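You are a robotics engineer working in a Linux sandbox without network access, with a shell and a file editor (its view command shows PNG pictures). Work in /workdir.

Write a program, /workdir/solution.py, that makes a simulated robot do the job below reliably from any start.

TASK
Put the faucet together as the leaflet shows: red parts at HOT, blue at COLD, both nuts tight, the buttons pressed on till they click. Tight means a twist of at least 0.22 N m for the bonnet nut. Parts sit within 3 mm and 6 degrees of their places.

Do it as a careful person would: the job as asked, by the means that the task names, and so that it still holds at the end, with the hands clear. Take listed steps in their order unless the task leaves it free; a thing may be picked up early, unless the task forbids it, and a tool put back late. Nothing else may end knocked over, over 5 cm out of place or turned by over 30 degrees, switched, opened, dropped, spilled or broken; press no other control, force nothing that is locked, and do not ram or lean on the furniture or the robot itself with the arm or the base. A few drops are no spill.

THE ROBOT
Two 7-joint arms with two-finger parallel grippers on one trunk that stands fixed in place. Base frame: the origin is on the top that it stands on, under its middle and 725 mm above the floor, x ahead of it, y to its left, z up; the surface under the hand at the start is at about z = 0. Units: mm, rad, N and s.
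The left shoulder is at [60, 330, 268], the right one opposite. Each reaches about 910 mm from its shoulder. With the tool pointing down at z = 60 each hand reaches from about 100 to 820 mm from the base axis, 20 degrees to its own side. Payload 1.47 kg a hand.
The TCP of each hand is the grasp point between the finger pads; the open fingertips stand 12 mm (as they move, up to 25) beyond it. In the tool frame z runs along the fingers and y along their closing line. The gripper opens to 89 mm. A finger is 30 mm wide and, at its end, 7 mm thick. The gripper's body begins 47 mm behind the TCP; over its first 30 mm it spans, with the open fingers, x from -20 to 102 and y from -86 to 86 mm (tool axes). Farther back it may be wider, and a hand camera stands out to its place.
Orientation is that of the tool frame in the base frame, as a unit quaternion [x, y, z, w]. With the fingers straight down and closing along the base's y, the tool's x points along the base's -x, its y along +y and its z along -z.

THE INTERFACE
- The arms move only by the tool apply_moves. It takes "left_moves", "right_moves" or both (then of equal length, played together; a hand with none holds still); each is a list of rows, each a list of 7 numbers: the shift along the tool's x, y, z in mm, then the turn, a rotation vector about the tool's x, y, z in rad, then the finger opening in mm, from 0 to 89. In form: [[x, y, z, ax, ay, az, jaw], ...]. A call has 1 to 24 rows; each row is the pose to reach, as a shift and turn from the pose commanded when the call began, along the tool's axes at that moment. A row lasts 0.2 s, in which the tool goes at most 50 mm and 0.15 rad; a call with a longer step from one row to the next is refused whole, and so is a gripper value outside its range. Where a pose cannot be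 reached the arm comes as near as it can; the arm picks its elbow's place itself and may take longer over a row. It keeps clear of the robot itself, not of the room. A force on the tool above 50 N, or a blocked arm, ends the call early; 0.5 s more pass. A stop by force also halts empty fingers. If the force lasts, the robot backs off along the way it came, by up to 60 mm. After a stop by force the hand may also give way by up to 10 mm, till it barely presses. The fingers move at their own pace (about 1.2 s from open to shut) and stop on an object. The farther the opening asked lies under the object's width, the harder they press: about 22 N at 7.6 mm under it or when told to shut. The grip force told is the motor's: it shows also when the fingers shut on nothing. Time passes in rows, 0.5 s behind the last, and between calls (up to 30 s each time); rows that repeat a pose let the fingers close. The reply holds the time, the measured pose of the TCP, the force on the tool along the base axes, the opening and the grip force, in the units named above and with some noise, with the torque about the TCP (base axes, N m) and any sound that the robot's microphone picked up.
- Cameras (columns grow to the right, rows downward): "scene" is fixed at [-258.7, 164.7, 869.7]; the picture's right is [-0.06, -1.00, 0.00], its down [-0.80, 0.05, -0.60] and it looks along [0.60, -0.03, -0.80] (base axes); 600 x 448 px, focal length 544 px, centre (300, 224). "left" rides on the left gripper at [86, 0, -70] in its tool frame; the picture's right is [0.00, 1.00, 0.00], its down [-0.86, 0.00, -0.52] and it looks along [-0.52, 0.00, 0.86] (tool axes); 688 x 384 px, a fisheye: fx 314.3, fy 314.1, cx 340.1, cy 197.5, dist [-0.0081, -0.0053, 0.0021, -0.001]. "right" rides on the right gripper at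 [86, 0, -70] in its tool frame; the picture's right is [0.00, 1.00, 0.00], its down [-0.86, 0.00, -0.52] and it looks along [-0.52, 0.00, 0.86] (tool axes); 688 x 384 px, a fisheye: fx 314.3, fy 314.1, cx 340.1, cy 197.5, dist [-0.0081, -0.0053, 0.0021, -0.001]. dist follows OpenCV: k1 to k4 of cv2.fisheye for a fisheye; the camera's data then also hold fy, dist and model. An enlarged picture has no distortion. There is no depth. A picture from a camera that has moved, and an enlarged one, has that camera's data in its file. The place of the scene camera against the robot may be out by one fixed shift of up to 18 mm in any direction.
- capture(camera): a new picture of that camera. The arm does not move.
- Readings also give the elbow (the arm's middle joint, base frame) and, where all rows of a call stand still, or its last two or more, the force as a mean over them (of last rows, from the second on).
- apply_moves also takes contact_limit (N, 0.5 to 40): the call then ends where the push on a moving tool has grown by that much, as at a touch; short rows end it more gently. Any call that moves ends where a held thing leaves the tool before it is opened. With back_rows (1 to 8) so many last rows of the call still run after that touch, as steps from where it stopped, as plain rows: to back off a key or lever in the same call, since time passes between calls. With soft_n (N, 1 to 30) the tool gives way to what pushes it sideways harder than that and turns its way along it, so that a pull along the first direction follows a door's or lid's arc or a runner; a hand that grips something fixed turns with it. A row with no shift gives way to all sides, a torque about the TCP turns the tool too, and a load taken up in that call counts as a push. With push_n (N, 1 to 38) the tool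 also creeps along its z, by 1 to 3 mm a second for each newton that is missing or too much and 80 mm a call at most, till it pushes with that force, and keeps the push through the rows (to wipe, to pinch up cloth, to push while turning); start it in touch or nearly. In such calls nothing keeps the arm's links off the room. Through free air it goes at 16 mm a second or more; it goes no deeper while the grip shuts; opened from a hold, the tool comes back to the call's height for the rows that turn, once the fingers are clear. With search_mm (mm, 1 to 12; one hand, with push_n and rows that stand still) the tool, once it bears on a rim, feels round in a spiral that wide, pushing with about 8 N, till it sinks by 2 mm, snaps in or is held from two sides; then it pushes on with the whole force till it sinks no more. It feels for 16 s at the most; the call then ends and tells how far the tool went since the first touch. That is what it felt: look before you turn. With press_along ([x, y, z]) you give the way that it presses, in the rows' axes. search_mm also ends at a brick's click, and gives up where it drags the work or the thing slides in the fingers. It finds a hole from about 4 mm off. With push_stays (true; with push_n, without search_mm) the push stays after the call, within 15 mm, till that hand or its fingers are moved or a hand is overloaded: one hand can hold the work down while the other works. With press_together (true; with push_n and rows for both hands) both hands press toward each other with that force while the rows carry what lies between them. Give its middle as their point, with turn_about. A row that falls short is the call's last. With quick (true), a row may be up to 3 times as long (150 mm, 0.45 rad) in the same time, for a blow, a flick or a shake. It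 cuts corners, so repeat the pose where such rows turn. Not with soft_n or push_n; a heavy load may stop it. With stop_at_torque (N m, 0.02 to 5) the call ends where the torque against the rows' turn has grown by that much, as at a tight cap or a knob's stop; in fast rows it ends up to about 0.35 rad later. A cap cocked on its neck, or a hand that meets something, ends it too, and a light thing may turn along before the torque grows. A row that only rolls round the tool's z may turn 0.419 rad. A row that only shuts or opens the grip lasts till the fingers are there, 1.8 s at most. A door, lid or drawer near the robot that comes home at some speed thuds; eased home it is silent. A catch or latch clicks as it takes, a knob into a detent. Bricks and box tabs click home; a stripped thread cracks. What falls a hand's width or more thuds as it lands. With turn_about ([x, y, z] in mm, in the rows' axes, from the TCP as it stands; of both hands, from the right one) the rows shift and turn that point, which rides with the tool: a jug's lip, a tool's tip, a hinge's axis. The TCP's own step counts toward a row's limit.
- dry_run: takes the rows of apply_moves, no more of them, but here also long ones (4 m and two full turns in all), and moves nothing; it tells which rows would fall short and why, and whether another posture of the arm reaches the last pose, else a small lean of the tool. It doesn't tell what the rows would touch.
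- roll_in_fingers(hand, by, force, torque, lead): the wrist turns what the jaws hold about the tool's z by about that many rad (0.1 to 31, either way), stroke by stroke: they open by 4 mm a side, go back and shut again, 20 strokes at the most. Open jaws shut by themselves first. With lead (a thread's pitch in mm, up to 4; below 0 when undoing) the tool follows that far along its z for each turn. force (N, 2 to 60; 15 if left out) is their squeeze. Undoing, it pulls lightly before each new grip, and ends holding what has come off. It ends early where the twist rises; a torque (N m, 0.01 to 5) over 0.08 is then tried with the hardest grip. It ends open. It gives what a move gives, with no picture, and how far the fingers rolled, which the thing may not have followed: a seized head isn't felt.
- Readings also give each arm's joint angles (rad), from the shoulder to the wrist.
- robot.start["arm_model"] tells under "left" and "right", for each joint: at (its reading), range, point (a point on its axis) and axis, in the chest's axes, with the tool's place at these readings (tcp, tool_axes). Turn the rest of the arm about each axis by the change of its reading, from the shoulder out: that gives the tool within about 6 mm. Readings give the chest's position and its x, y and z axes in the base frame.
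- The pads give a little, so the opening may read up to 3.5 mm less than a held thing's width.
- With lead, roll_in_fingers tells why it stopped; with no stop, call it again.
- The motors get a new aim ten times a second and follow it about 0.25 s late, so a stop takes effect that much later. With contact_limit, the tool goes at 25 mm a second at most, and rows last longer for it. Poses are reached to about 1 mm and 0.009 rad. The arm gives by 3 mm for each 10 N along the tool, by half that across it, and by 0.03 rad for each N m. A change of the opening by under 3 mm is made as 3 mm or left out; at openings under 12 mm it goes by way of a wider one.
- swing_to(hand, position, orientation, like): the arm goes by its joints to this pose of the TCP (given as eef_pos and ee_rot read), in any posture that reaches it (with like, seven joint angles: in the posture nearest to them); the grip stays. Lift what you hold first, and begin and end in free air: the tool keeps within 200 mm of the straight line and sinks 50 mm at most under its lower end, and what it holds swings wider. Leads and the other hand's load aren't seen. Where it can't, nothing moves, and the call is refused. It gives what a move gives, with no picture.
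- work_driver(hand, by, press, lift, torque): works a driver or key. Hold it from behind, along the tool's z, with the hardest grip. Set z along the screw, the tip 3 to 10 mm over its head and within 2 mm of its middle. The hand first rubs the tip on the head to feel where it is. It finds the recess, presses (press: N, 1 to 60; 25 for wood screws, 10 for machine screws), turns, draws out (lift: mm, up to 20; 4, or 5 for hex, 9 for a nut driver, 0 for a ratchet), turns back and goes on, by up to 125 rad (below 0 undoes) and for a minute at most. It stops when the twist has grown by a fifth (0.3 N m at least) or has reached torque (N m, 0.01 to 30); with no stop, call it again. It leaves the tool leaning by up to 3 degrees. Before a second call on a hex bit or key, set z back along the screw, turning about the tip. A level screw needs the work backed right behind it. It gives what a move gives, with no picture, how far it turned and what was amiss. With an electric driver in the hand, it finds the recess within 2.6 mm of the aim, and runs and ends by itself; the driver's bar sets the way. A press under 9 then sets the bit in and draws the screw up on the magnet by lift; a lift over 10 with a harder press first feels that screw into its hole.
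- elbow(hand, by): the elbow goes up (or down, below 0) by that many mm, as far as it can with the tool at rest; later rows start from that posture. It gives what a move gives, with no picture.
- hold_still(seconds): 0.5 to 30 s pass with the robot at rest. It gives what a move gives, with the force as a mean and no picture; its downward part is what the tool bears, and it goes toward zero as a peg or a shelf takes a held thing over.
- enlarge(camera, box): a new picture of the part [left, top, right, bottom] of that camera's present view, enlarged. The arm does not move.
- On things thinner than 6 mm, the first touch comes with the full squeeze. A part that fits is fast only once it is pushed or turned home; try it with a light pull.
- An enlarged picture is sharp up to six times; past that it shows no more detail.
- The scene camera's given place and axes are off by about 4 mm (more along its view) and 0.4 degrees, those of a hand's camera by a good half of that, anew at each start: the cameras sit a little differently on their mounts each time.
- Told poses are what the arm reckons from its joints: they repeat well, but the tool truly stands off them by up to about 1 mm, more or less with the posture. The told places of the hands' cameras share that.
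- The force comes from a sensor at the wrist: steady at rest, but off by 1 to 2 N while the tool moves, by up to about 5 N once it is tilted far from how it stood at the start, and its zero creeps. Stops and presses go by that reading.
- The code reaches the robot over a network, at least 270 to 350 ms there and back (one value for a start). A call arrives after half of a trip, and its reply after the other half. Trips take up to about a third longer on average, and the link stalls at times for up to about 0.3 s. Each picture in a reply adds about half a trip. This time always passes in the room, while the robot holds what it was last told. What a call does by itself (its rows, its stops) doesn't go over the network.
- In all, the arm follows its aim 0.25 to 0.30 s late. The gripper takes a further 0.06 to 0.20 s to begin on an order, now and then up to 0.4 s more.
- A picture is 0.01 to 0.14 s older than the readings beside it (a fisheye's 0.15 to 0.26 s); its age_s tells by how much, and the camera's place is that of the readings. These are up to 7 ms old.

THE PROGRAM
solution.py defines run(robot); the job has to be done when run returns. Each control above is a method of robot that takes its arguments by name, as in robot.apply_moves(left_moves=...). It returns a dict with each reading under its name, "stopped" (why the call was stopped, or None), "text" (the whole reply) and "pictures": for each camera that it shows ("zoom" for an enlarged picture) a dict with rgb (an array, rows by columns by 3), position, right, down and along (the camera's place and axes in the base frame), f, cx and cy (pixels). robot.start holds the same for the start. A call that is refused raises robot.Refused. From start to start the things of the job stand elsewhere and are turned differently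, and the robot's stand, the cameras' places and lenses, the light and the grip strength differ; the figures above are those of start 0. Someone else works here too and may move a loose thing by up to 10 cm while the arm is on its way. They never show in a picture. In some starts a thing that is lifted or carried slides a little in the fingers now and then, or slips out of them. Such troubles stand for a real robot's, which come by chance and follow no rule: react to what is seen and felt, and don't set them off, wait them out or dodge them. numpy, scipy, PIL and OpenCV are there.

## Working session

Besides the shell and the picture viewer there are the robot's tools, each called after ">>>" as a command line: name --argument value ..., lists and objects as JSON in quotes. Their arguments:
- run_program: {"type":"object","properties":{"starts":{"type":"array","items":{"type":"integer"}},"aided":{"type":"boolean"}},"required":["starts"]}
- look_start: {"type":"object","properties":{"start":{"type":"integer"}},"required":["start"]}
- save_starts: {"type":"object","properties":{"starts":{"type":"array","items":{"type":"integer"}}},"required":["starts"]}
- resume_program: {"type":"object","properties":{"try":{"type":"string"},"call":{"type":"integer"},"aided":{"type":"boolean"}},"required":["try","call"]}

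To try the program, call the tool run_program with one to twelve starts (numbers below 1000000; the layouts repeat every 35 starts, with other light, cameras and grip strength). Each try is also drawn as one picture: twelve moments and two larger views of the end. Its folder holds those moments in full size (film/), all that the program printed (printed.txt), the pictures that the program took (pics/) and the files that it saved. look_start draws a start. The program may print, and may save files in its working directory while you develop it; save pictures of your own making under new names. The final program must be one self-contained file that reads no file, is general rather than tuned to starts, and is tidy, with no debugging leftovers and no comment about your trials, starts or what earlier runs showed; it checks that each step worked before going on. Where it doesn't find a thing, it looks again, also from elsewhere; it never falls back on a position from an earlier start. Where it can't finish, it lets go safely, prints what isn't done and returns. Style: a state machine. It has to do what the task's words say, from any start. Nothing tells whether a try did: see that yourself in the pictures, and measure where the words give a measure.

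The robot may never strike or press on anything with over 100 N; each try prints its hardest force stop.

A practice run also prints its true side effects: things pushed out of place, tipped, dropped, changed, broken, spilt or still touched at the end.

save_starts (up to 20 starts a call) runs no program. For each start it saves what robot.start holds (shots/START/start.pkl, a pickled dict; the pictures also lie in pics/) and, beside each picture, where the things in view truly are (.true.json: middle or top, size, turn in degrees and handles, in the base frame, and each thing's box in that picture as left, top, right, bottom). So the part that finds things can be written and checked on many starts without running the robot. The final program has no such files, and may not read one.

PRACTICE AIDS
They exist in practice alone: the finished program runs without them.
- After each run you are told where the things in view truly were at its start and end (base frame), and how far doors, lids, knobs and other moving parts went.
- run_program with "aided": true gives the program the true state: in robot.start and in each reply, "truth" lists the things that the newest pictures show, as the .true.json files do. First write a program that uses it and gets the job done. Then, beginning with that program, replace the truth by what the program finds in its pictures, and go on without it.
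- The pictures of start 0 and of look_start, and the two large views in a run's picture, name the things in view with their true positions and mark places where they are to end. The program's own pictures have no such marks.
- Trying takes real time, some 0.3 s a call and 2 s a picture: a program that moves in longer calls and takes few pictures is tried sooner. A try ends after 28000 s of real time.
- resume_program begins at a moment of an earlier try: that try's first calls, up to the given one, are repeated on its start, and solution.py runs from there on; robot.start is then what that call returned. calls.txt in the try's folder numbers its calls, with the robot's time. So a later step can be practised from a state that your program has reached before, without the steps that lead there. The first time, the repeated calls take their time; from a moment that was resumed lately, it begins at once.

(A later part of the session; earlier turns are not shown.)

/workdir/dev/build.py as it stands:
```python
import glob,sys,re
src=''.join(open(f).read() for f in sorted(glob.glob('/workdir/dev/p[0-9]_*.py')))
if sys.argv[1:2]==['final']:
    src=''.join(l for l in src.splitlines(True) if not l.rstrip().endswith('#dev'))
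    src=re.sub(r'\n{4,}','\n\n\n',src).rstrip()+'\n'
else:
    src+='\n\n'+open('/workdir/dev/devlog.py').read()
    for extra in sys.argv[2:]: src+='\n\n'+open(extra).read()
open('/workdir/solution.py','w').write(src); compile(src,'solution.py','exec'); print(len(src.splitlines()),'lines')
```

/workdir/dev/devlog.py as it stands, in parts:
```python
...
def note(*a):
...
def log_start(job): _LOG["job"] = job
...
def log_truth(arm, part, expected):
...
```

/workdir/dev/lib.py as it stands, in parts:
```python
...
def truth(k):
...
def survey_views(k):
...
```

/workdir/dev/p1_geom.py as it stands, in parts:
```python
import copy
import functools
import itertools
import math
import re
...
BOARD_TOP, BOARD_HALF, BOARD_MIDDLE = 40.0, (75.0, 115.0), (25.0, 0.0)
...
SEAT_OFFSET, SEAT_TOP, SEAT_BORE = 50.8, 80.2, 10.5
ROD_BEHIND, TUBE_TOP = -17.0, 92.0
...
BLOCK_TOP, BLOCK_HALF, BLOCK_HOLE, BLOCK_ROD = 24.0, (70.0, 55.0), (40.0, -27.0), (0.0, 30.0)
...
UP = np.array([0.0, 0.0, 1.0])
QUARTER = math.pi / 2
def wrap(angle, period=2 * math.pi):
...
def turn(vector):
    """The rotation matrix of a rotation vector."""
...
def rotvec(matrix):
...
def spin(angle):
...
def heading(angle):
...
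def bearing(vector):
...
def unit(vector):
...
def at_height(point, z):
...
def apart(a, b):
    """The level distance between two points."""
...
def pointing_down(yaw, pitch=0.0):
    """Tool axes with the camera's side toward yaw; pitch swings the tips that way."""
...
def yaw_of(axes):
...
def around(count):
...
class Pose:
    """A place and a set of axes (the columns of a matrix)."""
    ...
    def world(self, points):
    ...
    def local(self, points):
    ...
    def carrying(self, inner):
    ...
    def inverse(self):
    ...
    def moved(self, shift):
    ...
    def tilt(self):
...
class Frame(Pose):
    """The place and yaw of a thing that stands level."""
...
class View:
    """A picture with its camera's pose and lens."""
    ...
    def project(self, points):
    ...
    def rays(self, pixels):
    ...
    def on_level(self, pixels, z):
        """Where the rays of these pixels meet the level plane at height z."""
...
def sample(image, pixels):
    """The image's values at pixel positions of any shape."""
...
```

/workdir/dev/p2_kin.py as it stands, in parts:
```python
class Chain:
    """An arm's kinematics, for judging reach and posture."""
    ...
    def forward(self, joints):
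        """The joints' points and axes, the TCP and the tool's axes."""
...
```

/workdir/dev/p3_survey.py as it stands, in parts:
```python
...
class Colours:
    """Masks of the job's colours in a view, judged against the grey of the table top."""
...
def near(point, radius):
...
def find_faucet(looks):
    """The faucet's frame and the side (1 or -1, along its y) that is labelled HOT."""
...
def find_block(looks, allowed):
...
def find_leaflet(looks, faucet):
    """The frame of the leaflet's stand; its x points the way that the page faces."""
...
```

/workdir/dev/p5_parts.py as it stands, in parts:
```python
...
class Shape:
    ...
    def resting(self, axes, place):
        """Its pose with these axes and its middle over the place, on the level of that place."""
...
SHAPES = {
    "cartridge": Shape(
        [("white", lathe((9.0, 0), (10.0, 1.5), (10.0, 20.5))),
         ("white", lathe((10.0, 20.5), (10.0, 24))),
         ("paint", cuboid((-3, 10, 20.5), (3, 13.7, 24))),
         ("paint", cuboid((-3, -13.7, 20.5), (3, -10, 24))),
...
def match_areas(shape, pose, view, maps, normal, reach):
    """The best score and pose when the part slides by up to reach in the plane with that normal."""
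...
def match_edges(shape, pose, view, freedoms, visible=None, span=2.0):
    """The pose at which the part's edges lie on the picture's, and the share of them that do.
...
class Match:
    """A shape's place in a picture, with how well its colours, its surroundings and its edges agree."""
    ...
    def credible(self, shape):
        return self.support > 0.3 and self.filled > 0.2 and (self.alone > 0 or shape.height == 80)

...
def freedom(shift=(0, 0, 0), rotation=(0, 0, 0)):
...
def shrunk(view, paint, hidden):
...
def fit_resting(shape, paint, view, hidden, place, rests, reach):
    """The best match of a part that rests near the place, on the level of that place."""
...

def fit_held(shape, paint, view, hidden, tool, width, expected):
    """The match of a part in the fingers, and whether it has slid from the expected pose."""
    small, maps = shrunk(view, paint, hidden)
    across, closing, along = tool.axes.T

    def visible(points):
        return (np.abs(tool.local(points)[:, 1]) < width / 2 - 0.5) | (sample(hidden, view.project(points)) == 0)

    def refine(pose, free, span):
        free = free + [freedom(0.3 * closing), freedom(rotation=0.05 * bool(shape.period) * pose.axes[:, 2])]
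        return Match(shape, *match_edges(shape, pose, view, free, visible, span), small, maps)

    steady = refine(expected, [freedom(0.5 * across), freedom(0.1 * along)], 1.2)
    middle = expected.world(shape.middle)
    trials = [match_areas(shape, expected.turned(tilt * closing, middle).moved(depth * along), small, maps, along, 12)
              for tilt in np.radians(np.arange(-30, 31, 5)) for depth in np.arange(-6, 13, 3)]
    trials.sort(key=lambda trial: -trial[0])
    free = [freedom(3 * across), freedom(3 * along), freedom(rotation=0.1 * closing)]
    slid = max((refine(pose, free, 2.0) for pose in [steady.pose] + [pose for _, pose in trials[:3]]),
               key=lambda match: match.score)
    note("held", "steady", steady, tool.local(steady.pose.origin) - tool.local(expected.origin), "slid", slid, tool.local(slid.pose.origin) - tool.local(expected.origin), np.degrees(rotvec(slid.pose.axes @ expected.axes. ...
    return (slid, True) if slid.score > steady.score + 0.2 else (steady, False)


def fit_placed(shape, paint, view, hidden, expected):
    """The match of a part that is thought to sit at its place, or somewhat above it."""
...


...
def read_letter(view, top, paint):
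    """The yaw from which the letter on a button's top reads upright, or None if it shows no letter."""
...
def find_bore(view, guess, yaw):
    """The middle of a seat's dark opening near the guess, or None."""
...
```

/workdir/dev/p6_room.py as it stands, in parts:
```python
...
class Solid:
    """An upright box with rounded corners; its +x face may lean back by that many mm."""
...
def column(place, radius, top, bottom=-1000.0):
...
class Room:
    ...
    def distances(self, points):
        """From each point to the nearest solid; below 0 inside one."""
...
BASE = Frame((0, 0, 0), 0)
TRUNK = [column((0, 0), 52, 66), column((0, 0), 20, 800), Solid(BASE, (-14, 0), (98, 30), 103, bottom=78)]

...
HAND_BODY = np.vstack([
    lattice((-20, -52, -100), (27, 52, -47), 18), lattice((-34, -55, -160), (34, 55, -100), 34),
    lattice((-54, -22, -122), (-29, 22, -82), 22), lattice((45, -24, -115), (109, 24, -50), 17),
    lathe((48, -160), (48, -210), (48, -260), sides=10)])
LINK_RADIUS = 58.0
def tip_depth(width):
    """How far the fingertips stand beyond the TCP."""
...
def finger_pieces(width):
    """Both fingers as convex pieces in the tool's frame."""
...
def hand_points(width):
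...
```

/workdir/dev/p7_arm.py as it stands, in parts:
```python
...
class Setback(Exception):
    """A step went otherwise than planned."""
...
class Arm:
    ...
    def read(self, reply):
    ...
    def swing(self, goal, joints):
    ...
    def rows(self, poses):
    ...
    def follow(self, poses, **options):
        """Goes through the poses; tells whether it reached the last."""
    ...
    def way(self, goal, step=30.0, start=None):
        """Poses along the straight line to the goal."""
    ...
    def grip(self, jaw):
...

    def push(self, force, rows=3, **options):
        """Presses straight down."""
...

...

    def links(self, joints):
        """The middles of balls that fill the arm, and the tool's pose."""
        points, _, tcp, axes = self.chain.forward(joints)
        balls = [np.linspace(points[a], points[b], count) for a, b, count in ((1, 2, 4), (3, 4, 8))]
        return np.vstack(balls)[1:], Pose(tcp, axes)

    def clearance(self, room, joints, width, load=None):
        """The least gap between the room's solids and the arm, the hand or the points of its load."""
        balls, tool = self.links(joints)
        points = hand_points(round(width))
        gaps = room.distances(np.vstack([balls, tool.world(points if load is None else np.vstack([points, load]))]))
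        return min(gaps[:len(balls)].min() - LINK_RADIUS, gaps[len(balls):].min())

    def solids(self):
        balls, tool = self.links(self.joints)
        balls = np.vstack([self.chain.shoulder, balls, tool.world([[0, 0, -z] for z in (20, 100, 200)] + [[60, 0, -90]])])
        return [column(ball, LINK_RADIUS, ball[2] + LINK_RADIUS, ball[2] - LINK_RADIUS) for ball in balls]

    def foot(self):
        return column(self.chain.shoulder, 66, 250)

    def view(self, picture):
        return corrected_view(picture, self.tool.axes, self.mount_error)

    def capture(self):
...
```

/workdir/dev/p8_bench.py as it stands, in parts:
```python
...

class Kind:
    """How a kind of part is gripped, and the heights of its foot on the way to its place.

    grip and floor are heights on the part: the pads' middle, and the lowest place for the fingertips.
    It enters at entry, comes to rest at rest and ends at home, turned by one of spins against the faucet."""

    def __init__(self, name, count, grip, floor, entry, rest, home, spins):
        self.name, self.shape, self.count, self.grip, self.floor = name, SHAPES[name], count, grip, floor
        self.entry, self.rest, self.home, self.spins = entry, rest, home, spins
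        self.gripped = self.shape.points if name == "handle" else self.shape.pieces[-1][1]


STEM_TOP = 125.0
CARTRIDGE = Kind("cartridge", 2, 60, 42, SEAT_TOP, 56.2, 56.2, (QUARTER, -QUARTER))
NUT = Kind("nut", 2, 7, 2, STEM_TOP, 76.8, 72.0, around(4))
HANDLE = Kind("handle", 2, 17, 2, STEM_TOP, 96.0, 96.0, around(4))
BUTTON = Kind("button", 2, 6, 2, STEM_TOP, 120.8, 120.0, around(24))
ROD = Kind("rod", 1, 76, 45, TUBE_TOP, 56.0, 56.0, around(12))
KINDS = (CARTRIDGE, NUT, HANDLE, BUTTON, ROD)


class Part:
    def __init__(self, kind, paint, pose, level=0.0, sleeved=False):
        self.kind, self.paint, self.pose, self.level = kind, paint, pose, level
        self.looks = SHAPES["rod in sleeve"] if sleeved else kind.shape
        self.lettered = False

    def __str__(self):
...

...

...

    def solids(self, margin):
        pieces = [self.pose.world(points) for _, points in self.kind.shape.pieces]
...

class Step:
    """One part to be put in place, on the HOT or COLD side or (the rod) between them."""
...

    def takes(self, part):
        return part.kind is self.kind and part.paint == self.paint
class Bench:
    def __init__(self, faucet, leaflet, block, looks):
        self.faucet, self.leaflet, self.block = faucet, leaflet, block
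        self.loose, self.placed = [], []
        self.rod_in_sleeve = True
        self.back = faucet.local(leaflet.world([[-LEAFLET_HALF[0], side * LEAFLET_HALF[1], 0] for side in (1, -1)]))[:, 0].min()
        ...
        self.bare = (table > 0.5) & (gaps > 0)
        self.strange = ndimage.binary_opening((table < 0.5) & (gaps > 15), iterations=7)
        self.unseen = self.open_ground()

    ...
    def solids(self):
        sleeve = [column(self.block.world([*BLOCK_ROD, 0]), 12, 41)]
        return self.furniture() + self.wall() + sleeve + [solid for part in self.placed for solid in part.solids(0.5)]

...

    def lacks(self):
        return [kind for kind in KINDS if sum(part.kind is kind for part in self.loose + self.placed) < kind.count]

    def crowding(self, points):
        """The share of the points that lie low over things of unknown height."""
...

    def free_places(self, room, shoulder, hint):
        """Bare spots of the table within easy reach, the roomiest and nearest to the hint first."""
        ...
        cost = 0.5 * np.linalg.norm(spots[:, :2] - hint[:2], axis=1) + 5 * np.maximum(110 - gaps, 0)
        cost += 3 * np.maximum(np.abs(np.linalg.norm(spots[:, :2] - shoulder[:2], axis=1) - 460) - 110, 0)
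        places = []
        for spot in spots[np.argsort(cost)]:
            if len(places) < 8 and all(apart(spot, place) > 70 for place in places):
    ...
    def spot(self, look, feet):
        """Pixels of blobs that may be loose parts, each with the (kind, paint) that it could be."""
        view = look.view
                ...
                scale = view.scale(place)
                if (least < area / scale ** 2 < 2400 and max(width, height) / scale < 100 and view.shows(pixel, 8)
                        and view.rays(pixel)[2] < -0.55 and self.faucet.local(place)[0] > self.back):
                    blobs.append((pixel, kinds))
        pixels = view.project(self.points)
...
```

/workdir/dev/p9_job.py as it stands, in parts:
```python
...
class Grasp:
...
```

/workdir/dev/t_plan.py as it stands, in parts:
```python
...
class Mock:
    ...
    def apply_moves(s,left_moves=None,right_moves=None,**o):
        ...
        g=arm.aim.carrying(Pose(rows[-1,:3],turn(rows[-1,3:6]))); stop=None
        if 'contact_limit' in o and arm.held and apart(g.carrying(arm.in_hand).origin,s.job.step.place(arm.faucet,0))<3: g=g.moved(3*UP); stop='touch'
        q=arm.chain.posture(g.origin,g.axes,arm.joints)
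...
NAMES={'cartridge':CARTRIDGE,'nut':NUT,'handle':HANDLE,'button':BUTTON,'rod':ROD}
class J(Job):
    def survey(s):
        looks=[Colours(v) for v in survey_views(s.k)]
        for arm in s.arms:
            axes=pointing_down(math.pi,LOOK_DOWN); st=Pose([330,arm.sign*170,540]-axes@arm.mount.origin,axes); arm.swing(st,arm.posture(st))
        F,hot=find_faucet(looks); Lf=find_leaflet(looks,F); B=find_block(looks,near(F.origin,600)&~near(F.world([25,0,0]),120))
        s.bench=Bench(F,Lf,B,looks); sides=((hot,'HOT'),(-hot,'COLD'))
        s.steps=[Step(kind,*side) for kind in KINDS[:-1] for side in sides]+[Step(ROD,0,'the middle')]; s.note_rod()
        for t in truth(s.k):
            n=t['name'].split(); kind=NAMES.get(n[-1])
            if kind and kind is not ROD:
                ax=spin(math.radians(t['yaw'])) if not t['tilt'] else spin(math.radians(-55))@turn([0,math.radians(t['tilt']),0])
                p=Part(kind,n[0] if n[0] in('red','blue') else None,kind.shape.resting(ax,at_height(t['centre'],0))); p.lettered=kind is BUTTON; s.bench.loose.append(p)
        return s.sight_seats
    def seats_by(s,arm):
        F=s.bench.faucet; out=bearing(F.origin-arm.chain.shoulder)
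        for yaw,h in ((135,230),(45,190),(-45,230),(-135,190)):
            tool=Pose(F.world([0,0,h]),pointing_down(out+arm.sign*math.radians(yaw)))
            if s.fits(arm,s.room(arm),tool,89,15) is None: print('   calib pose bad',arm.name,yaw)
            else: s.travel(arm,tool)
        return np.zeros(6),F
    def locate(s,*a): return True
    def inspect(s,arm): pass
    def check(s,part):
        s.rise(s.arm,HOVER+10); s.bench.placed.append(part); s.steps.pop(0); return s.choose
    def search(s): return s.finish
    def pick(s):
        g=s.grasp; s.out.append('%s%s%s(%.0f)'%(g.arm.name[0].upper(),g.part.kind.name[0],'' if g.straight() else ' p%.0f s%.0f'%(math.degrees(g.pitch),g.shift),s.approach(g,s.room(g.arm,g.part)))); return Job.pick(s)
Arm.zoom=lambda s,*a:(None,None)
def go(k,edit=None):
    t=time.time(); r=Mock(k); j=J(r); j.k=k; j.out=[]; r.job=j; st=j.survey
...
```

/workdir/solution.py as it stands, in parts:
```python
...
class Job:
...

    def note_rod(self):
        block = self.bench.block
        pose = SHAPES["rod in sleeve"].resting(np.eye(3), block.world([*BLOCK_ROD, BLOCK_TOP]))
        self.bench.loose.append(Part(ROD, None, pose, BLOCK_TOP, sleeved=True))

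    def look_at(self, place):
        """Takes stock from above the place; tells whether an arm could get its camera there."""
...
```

View /workdir/pics/a.png

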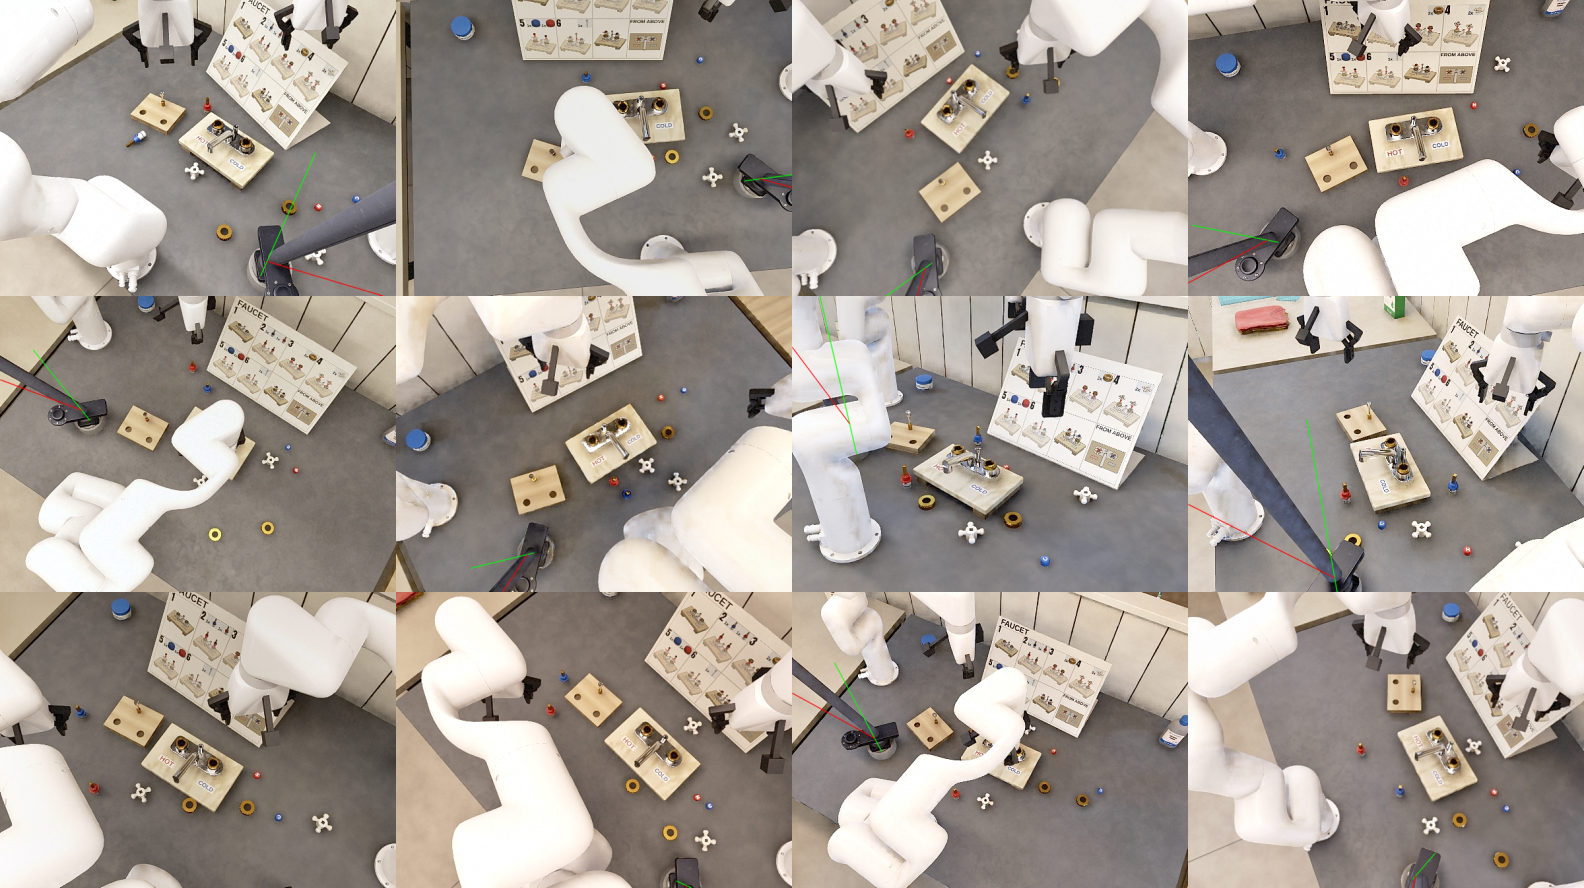

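```bash
cd /workdir/dev; cat > /tmp/post.py <<'E'
import sys; sys.path.insert(0,'/workdir/dev')
from lib import *
for k,px in ((0,[(430,380),(600,307)]),(7,[(205,392),(0,137)]),(4,[(110,165),(0,103)]),(10,[(110,205),(0,132)])):
    v=View(pickle.load(open(f'/workdir/shots/{k}/start.pkl','rb'))['pictures']['scene'])
    print(k,[(v.position+r*(-v.position[1]/r[1])).round() for r in v.rays(np.array(px,float))])
s=pickle.load(open(f'/workdir/shots/0/start.pkl','rb')); print(np.array(s['arm_model']['left']['range']))
E
timeout 100 python3 /tmp/post.py
```

```text
0 [array([-36.,   0., 255.]), array([-133.,    0.,  616.])]
7 [array([-18.,   0., 209.]), array([-135.,    0.,  635.])]
4 [array([-13.,   0., 153.]), array([-90.,   0., 468.])]
10 [array([-12.,   0., 179.]), array([-114.,   -0.,  476.])]
[[-3.05  3.05]
 [-2.02  2.06]
 [-3.05  3.05]
 [-0.05  3.16]
 [-3.05  3.05]
 [-1.66  3.11]
 [-3.05  3.05]]
```

```bash
cd /workdir/dev; python3 - <<'E'
s=open('p6_room.py').read()
s=s.replace('''TRUNK = [column((0, 0), 52, 66), column((0, 0), 20, 800), Solid(BASE, (-14, 0), (98, 30), 103, bottom=78)]''',
'''TRUNK = [column((0, 0), 52, 66), Solid(BASE, (-14, 0), (98, 30), 103, bottom=78),
         Solid(BASE, (-100, 0), (132, 0), 900, rounding=22, lean=243)]''')
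open('p6_room.py','w').write(s)

s=open('p8_bench.py').read()
old=s[s.index("    def solids(self, margin):"):s.index("class Step:")]
new='''    def level_axis(self):
        """Whether it stands on its foot or on its head."""
        return math.sin(self.pose.tilt()) < 0.2

    def solids(self, margin):
        pieces = [self.pose.world(points) for _, points in self.kind.shape.pieces]
        if self.kind is HANDLE and self.level_axis():
            frame, top = Frame(at_height(self.pose.origin, 0), bearing(self.pose.axes[:, 0])), np.vstack(pieces)[:, 2].max()
            return [Solid(frame, (0, 0), half, top + 1, radius + margin)
                    for half, radius in (((0, 0), 12), ((22, 0), 7), ((0, 22), 7))]
        return [column(p.mean(0), np.linalg.norm((p - p.mean(0))[:, :2], axis=1).max() + margin, p[:, 2].max() + 1)
                for p in ([np.vstack(pieces)] if self.kind is HANDLE else pieces[-3:])]


'''
s=s.replace(old,new)
open('p8_bench.py','w').write(s)
E
cat > t_map.py <<'E'
from t_plan import *
k=int(sys.argv[1]); kind=NAMES[sys.argv[2]]; r=Mock(k); j=J(r); j.k=k; j.out=[]; r.job=j; j.survey(); b=j.bench; b.loose=[]; F=b.faucet
for st in j.steps[:7]:
    if KINDS.index(st.kind)<=KINDS.index(kind) and not (st.kind is kind and st.label=='COLD'): b.placed.append(Part(st.kind,None,Pose(st.place(F,st.kind.home),F.axes)))
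room=Room(b.solids())
def best(p,pitches,shifts,sweeps):
    part=Part(kind,None,Pose(F.world([*p,0]),spin(F.yaw+float(sys.argv[3])))); B=-99
    for yaw in around(24 if not kind.shape.period else 4):
        for pitch in pitches:
            for shift in shifts:
                g=Grasp(j.arms[0],part,yaw,math.radians(pitch),shift)
                for sw in sweeps:
                    w=g.opening+2*abs(sw)
                    if w>89 or lowest(g.tool,g.width)<1.5: continue
                    B=max(B,room.distances(g.tool.moved(sw*g.tool.axes[:,1]).world(hand_points(round(w)))).min())
                    if B>9: return B
    return B
r0=kind.shape.radius
for name,a in (('base',((0,15,-15,30,-30,45,60),(0,),(0,))),('shift',((0,8,-8,15,-15,30,-30,45,60),(0,8,-8),(0,))),('sweep',((0,8,-8,15,-15,30,-30,45,60),(0,8,-8),(0,10,-10,20,-20)))):
    print(name)
    for x in (-50-r0-2,-50-r0-7,-50-r0-15,-50-r0-30): print(round(x),' '.join('%3d'%best((x,y),*a) for y in range(0,121,15)))
E
export OMP_NUM_THREADS=1; (timeout 500 python3 t_map.py 2 button 0 > /tmp/a.txt &); timeout 500 python3 t_map.py 18 button 0; sleep 15; cat /tmp/a.txt
```

```text
base
-62  -4  -4  -6  -4  -4  -5  -4   0   5
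-66  -2  -1  -4  -1   0  -4   0   0   9
-74   0   1   0   0   0   0   3   3   9
-90   6   6   7   9   9  11   9  16  15
shift
-62   0  -2  -1  -1   0  -1   3   3   9
-66   1   2   0   0   0   1   3   3   9
-74   3   1   3   2   2   5   6   9  16
-90   7   9  10  11   9  14   9  16  15
sweep
-62   0   0   0   0   0   3  11   9  10
-66   2   2   2   0   0   5   9   9  11
-74   3   2   3   4   6  10  10  11  16
-90   7   9   9   9  13  14   9  11  15
```

```bash
sleep 30; cat /tmp/a.txt
```

```text
base
-62  -4  -7  -8  -7  -7  -9  -6  -3   0
-66  -2  -2  -4  -5  -4  -6  -2   0   0
-74  -2  -1  -3  -4  -1   0   3   3   8
-90   6   5   4   4   2   1   0   0  -1
shift
-62   0  -2  -4  -4  -3  -4  -1   3   5
-66   0   0  -3  -4  -2  -1   3   3   8
-74   3   0   3   0   0   5   5   4   8
-90   7   6   5   5   3   6   6   4   4
sweep
-62   0   0  -2  -3  -1   0   3   9  10
-66   0   0  -1  -1  -1   2   7   9   9
-74   3   0   3   1   0   5   7   8  10
-90   7   6   5   5   3   6   6   4   9
```

```bash
cd /workdir/dev; cat > x_ref.py <<'E'
def run(robot):
    L,R=Arm(robot,"left",1),Arm(robot,"right",-1)
    def sw(a,p):
        q=a.posture(p)
        if q is None: return 'noik'
        try: a.swing(p,q); return 'ok'
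        except robot.Refused as e: return 'X'
        except Setback as e: return 'S'
    home=Pose([350,-150,420],pointing_down(0.6))
    for yaw,reach,z in ((70,290,400),(70,420,420),(100,290,400),(30,290,400),(30,420,420),(0,330,500)):
        sw(R,home)
        r=sw(L,Pose(at_height(L.chain.shoulder+reach*heading(math.radians(yaw)),z),pointing_down(math.radians(yaw))))
        out=[]
        for p in ((260,200),(230,215),(193,230),(170,200),(150,170),(200,270)):
            out.append(sw(R,Pose([*p,200],pointing_down(-1.0))))
        print(yaw,reach,z,r,L.joints[:4],out)
    sw(R,home); sw(L,Pose(at_height(L.chain.shoulder+290*heading(1.22),400),pointing_down(1.22)))
    sw(R,Pose([260,200,200],pointing_down(-1.0)))
    print(robot.dry_run(right_moves=R.rows(R.way(Pose([193,230,200],pointing_down(-1.0)))+[Pose([193,230,z],pointing_down(-1.0)) for z in (150,100,50,26)]))["text"][-700:])
E
python3 build.py dev x_ref.py
```

```text
1852 lines
```

>>> run_program --starts '[17]' --aided true

```text
start 17: the program ran to its end; ended at 88 s after 52 calls; force stops 0; side effects: none; picture: runs/011_start17/film.png
truly, at the start (base frame, mm): red cartridge middle [476.0, -16.0, 34.0], turned -134.0 degrees; cross handle middle [177.0, 75.0, 12.0], turned 26.0 degrees; blue cartridge middle [536.0, 70.0, 34.0], turned 174.0 degrees; cross handle middle [326.0, -94.0, 12.0], turned -81.0 degrees; pop-up rod middle [673.0, 185.0, 45.0], turned -151.0 degrees; bonnet nut middle [338.0, 248.0, 7.0], turned 59.0 degrees; red index button middle [391.0, -47.0, 6.0], turned 15.0 degrees; bonnet nut middle [193.0, 233.0, 7.0], turned 11.0 degrees; blue index button middle [268.0, -180.0, 6.0], turned 12.0 degrees; leaflet middle [600.0, -127.0, 133.0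], turned -139.0 degrees; drilled block middle [658.0, 212.0, 20.0], turned -151.0 degrees; chrome polish bottle middle [318.0, -460.0, 85.0], turned -135.0 degrees
truly, at the end (base frame, mm): red cartridge middle [476.0, -16.0, 34.0], turned -134.0 degrees; cross handle middle [177.0, 75.0, 12.0], turned 26.0 degrees; blue cartridge middle [536.0, 70.0, 34.0], turned 174.0 degrees; cross handle middle [326.0, -94.0, 12.0], turned -81.0 degrees; pop-up rod middle [673.0, 185.0, 45.0], turned -151.0 degrees; bonnet nut middle [338.0, 248.0, 7.0], turned 59.0 degrees; red index button middle [391.0, -47.0, 6.0], turned 15.0 degrees; bonnet nut middle [193.0, 233.0, 7.0], turned 11.0 degrees; blue index button middle [268.0, -180.0, 6.0], turned 12.0 degrees; drilled block middle [658.0, 212.0, 20.0], turned -151.0 degrees
70 290 400 ok [-1.18 -0.59 -0.03  2.08] ['ok', 'ok', 'X', 'X', 'X', 'X']
70 420 420 ok [-1.24 -0.15  0.01  1.65] ['ok', 'ok', 'X', 'X', 'ok', 'X']
100 290 400 ok [-1.68 -0.59 -0.04  2.08] ['ok', 'ok', 'X', 'X', 'X', 'X']
30 290 400 ok [-0.51 -0.59 -0.01  2.08] ['ok', 'ok', 'ok', 'X', 'X', 'X']
30 420 420 ok [-0.5  -0.15 -0.02  1.65] ['ok', 'ok', 'ok', 'X', 'X', 'X']
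0 330 500 ok [-0.01 -0.33  0.01  1.57] ['ok', 'ok', 'ok', 'ok', 'ok', 'ok']
right hand would fall short: row 2, 3, 4, 5, 6, 7 (row 2: the arm would meet the other arm; short by 12.0 mm and 0.0 rad; no clear posture reaches the last pose from here; it does with the tool turned by [-0.14, 0.227, 0.0] rad about the base axes)
```

```bash
cd /workdir/dev; mkdir -p old; cp p*.py old/
python3 - <<'E'
from lib import *
s=pickle.load(open('/workdir/shots/0/start.pkl','rb'))
for n,sg in (('left',1),('right',-1)):
    c=Chain(s['arm_model'][n],np.array(s['chest position']),sg); q=c.posture(at_height(c.shoulder+[400,0,0],300),pointing_down(0)); P,A,_,_=c.forward(q); print(n,q); print(np.hstack([P,A]))
E
```

```text
left [ 0.   -0.27  0.    2.11 -0.    1.3   0.  ]
[[ 60.1  330.   268.     0.     0.    -1.  ]
 [ 60.1  330.   268.     0.     1.     0.  ]
 [-17.42 330.04 550.62   0.26  -0.    -0.96]
 [ 33.24 330.   564.51   0.     1.     0.  ]
 [383.95 329.98 546.68  -0.96   0.     0.27]
 [383.95 329.98 546.68   0.     1.     0.  ]
 [459.93 329.94 449.66  -0.    -0.     1.  ]]
right [-0.   -0.27  0.    2.11  0.    1.3  -0.  ]
[[  60.1  -330.    268.      0.      0.      1.  ]
 [  60.1  -330.    268.     -0.      1.      0.  ]
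 [ -17.52 -330.    550.6    -0.26   -0.      0.96]
 [  33.12 -330.04  564.44   -0.      1.      0.  ]
 [ 383.8  -329.99  546.63    0.96    0.     -0.27]
 [ 383.8  -329.99  546.63   -0.      1.      0.  ]
 [ 459.87 -330.    449.66    0.      0.     -1.  ]]
```

View /workdir/runs/011_start17/film.png

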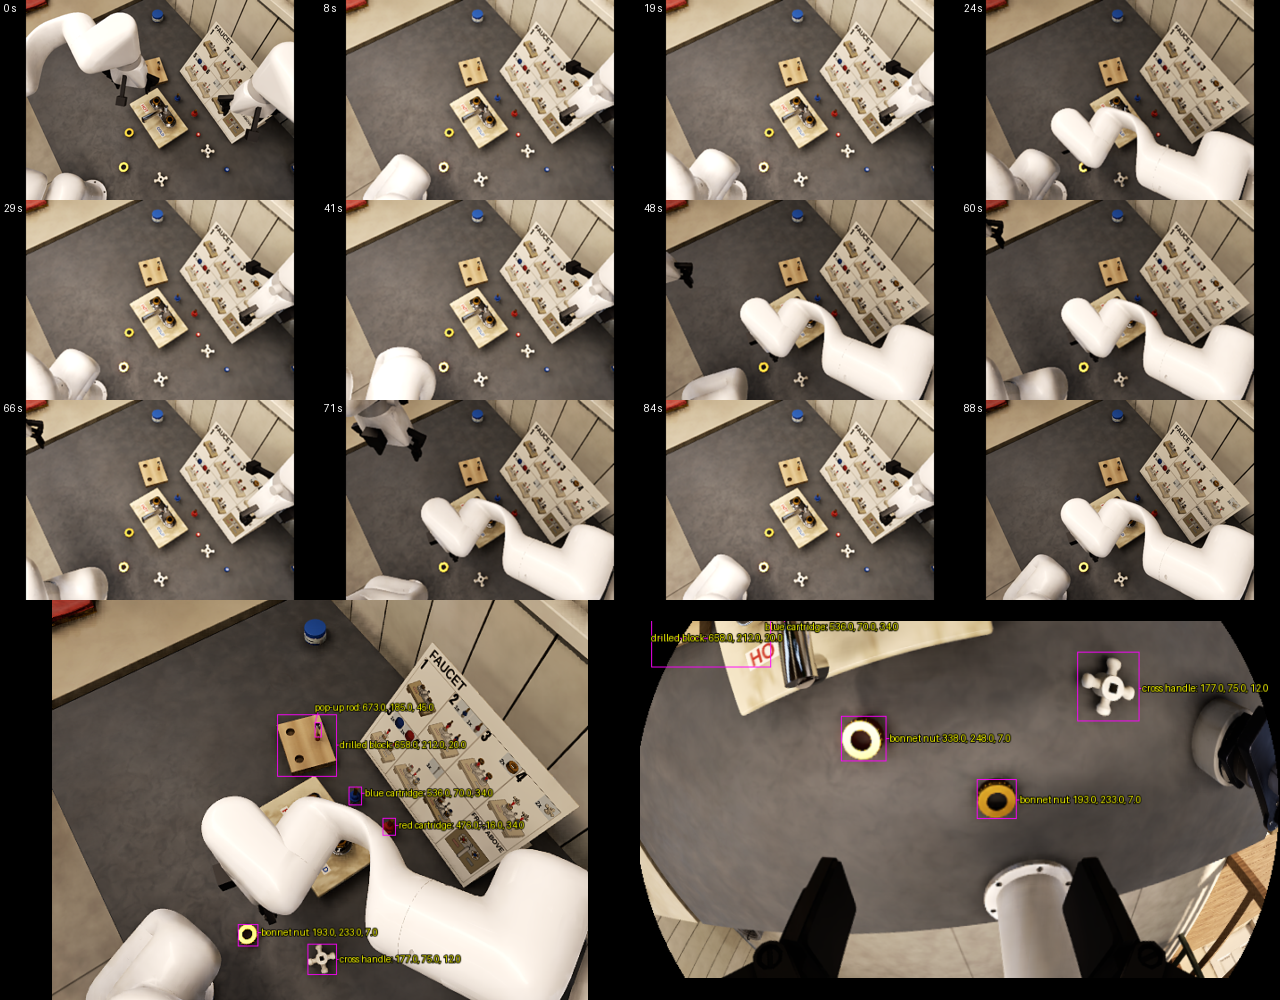

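```bash
cd /workdir/dev; mv p5_parts.py p4_parts.py; mv p6_room.py p5_room.py; mv p7_arm.py p6_arm.py; mv p8_bench.py p7_bench.py
python3 - <<'E'
def edit(f,*pairs):
    s=open(f).read()
    for a,b in zip(pairs[::2],pairs[1::2]):
        assert s.count(a)==1,(f,a,s.count(a)); s=s.replace(a,b)
    open(f,'w').write(s)
open('ed.py','w').write('''def edit(f,*pairs):
    s=open(f).read()
    for a,b in zip(pairs[::2],pairs[1::2]):
        assert s.count(a)==1,(f,a,s.count(a)); s=s.replace(a,b)
    open(f,'w').write(s)
def between(f,a,b,new):
    s=open(f).read(); assert s.count(a)==1,(a,s.count(a)); i=s.index(a); j=s.index(b,i+len(a)) if b else len(s)
    open(f,'w').write(s[:i]+new+s[j:])
''')
from ed import *
edit('p1_geom.py','import functools\n','import functools\nimport heapq\n')
between('p6_arm.py','    def links(self, joints):','    def foot(self):','''    def links(self, joints):
        """The middles of balls that fill the arm, and the tool's pose."""
        points, axes, tcp, tool_axes = self.chain.forward(joints)
        inward = -self.sign * axes[1]
        balls = [np.linspace(points[1] + 60 * inward, points[2], 4), np.linspace(points[3], points[4], 7),
                 points[3] + np.outer((40, -40), axes[3]), points[5] + np.outer((30, -30), axes[5])]
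        return np.vstack(balls), Pose(tcp, tool_axes)

    def clearance(self, room, joints, width, load=None):
        """The least gap between the room's solids and the arm, the hand or the points of its load."""
        balls, tool = self.links(joints)
        points = hand_points(round(width))
        gaps = room.distances(np.vstack([balls, tool.world(points if load is None else np.vstack([points, load]))]))
        return min(gaps[:len(balls)].min() - LINK_RADIUS, gaps[len(balls):].min())

    def load(self):
        return self.in_hand.world(self.held.kind.shape.points[::3]) if self.held else None

    def solids(self, joints):
        balls, tool = self.links(joints)
        balls = np.vstack([balls, tool.world([[0, 0, -20], [0, 0, -100], [0, 0, -200], [60, 0, -90]])])
        return [column(ball, LINK_RADIUS, ball[2] + LINK_RADIUS, ball[2] - LINK_RADIUS) for ball in balls]

''')
edit('p6_arm.py','return column(self.chain.shoulder, 66, 250)','return column(self.chain.shoulder, 64, 200)')
edit('p4_parts.py',"        return self.support > 0.3 and self.filled > 0.2 and (self.alone > 0 or shape.height == 80)",
 "        return self.support > 0.45 and self.filled > 0.2 and (self.alone > 0.2 or shape.pieces[-1][0] == \"metal\")")
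between('p4_parts.py','def fit_held(','def fit_placed(','''def fit_held(shape, paint, view, hidden, tool, width, expected):
    """The match of a part in the fingers, and whether it has slid from the expected pose."""
    small, maps = shrunk(view, paint, hidden)
    across, closing, along = tool.axes.T

    def visible(points):
        return (np.abs(tool.local(points)[:, 1]) < width / 2 - 0.5) | (sample(hidden, view.project(points)) == 0)

    def refine(pose, free):
        free = free + [freedom(0.6 * closing), freedom(rotation=0.05 * (shape.period == QUARTER) * pose.axes[:, 2])]
        return Match(shape, *match_edges(shape, pose, view, free, visible), small, maps)

    steady = refine(expected, [freedom(1.5 * across), freedom(0.2 * along)])
    middle = expected.world(shape.middle)
    trials = [match_areas(shape, expected.turned(tilt * closing, middle).moved(depth * along), small, maps, along, 12)
              for tilt in np.radians(np.arange(-30, 31, 5)) for depth in np.arange(-6, 16, 3)]
    trials.sort(key=lambda trial: -trial[0])
    free = [freedom(3 * across), freedom(3 * along), freedom(rotation=0.1 * closing)]
    slid = max((refine(pose, free) for pose in [steady.pose] + [pose for _, pose in trials[:4]]),
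               key=lambda match: match.score)
    note("held", "steady", steady, (steady.pose.world(shape.middle) - middle) @ tool.axes, "slid", slid, (slid.pose.world(shape.middle) - middle) @ tool.axes, np.degrees(rotvec(slid.pose.axes @ expected.axes.T) @ tool.axes))  #dev
    return (slid, True) if slid.score > steady.score + 0.15 else (steady, False)


''')
between('p7_bench.py','class Kind:','class Part:','''class Kind:
    """How a kind of part is gripped, and the heights of its foot on the way to its place.

    grip and floor are heights on the part: the pads' middle, and the lowest place for the fingertips.
    It enters at entry, comes to rest at rest and ends at home, turned by one of spins against the faucet.
    There the fingertips can feel its top when they are open by straddle."""

    def __init__(self, name, count, grip, floor, entry, rest, home, spins, straddle):
        self.name, self.shape, self.count, self.grip, self.floor = name, SHAPES[name], count, grip, floor
        self.entry, self.rest, self.home, self.spins, self.straddle = entry, rest, home, spins, straddle
        self.gripped = self.shape.points if name == "handle" else self.shape.pieces[-1][1]


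STEM_TOP = 125.0
CARTRIDGE = Kind("cartridge", 2, 60, 42, SEAT_TOP, 56.2, 56.2, (QUARTER, -QUARTER), 0)
NUT = Kind("nut", 2, 7, 2, STEM_TOP, 76.8, 72.0, around(4), 27)
HANDLE = Kind("handle", 2, 15, 2, STEM_TOP, 96.0, 96.0, around(4), 15)
BUTTON = Kind("button", 2, 6, 2, STEM_TOP, 120.8, 120.0, around(24), 0)
ROD = Kind("rod", 1, 76, 45, TUBE_TOP, 56.0, 56.0, around(12), 0)
KINDS = (CARTRIDGE, NUT, HANDLE, BUTTON, ROD)


''')
edit('p7_bench.py',"        self.lettered = False\n","        self.lettered = self.has_room = False\n",
"        self.loose, self.placed = [], []\n","        self.loose, self.placed, self.strangers = [], [], []\n",
"        self.strange = ndimage.binary_opening((table < 0.5) & (gaps > 15), iterations=7)\n","",
"        return self.furniture() + self.wall() + sleeve + [solid for part in self.placed for solid in part.solids(0.5)]",
"        placed = [solid for part in self.placed for solid in part.solids(0.5)]\n        return self.furniture() + self.wall() + sleeve + self.strangers + placed",
"                    blobs.append((pixel, kinds))","                    blobs.append((pixel, kinds, area / scale ** 2))",
"least < area / scale ** 2 < 2400 and max(width, height) / scale < 100","least < area / scale ** 2 < 6000 and max(width, height) / scale < 120",
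'each with the (kind, paint) that it could be."""','each with the (kind, paint) that it could be and its area."""',
"        cost += 3 * np.maximum(np.abs(np.linalg.norm(spots[:, :2] - shoulder[:2], axis=1) - 460) - 110, 0)\n",
"        cost += 3 * np.maximum(np.abs(np.linalg.norm(spots[:, :2] - shoulder[:2], axis=1) - 460) - 110, 0)\n        cost += 3 * np.maximum(200 - spots[:, 0], 0)\n")
between('p7_bench.py','    def crowding(self, points):','    def free_places(','''    def note_stranger(self, view, pixel):
        """Keeps the hand away from a thing of unknown height that shows at a pixel."""
        if Room(self.furniture()).distances([view.on_level(pixel, 0.0)])[0] > 50 and len(self.strangers) < 24:
            self.strangers += [column(view.on_level(pixel, z), 35, z + 25) for z in (40, 105, 170)]

''')
edit('p7_bench.py','''    def takes(self, part):''','''    def result(self, faucet):
        return Part(self.kind, self.paint, Pose(self.place(faucet, self.kind.home), faucet.axes))

    def takes(self, part):''')
E
cat > p8_plan.py <<'E'
# --------------------------------------------------------------------------
# Moving the arms through the room
# --------------------------------------------------------------------------

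CRUISE, HOVER = 180.0, 188.0


def lowest(tool, width):
    """The height of the hand's lowest point; the body counts as lower than it is."""
    return min(tool.world(np.vstack(finger_pieces(width)))[:, 2].min(), tool.world(HAND_BODY)[:, 2].min() - 5)


def fits(arm, room, tool, width, gap):
    """The arm's clearance with the tool at a pose, or None if it is under the gap or the pose is out of reach."""
    if room.distances(tool.world(hand_points(round(width)))).min() < gap:
        return None
    joints = arm.posture(tool)
    clearance = None if joints is None else arm.clearance(room, joints, width)
    return clearance if clearance is not None and clearance >= gap else None


def waypoints(arm, goal):
    """Poses in free air through which a way to the goal may lead."""
    shoulder, poses, twists = arm.chain.shoulder, [], []
    for end in (arm.tool, goal):
        outward, reach = bearing(end.origin - shoulder), apart(end.origin, shoulder)
        twists.append(wrap(yaw_of(end.axes) - outward))
        poses += [Pose(at_height(shoulder + radius * heading(outward), z), end.axes)
                  for radius in {reach, np.clip(reach, 300, 600)} for z in (240, 310, 430) if z > end.origin[2] + 15]
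    return poses + [Pose(at_height(shoulder + radius * heading(outward), z), pointing_down(outward + np.mean(twists)))
                    for outward in arm.sign * np.radians(np.arange(-100, 81, 30))
                    for radius, z in ((280, 300), (280, 460), (420, 460), (540, 300))]


class Roadmap:
    """Postures between an arm's present one (the first) and a goal (the last), with the swings that join them."""

    def __init__(self, arm, room, goal):
        self.arm, self.room, self.load = arm, room, arm.load()
        nodes = [(pose, arm.posture(pose)) for pose in waypoints(arm, goal)]
        self.nodes = [(arm.tool, arm.joints), *(node for node in nodes if node[1] is not None), (goal, arm.posture(goal))]
        self.ends = [(pose, joints, arm.clearance(room, joints, arm.width, self.load))
                     for pose, joints in (self.nodes[0], self.nodes[-1])]
        self.barred = set()

    def length(self, a, b):
        return np.abs((self.nodes[a][1] - self.nodes[b][1]) * [1, 1, 1, 1, 0.6, 0.6, 0.3]).max()

    def clear(self, a, b, gap):
        """Whether a swing keeps the gap and stays high, except where it sets out or arrives."""
        arm, count = self.arm, 2 + int(self.length(a, b) / 0.05)
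        for joints in np.linspace(self.nodes[a][1], self.nodes[b][1], count)[1:]:
            tool = arm.links(joints)[1]
            low = lowest(tool, arm.width) if self.load is None else tool.world(self.load)[:, 2].min()
            if low < CRUISE and min(apart(tool.origin, pose.origin) for pose, _, _ in self.ends) > 110:
                return False
            slack = min(start - 2 + 60 * np.abs(joints - posture)[:6].max() for _, posture, start in self.ends)
            if arm.clearance(self.room, joints, arm.width, self.load) < min(gap, slack):
                return False
        return True

    def route(self, first, gap):
        """The numbers of the nodes on the shortest clear way to the goal, or None."""
        last, reached, queue = len(self.nodes) - 1, set(), [(0.0, 0.0, [first])]
        while queue:
            _, cost, path = heapq.heappop(queue)
            if path[-1] in reached or len(path) > 1 and not self.clear(*path[-2:], gap):
                continue
            if path[-1] == last:
                return path
            reached.add(path[-1])
            for node in set(range(1, last + 1)) - reached:
                if (path[-1], node) not in self.barred:
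                    total = cost + 0.6 + self.length(path[-1], node)
                    heapq.heappush(queue, (total + (node != last) * (0.6 + self.length(node, last)), total, path + [node]))
        return None


class Mover:
    """Takes one arm at a time about the bench and keeps the other out of its way."""

    def __init__(self, robot, arms, bench):
        self.robot, self.arms, self.bench = robot, arms, bench

    def other(self, arm):
        return self.arms[arm is self.arms[0]]

    def room(self, without=None, extra=()):
        loose = [solid for part in self.bench.loose if part is not without for solid in part.solids(3)]
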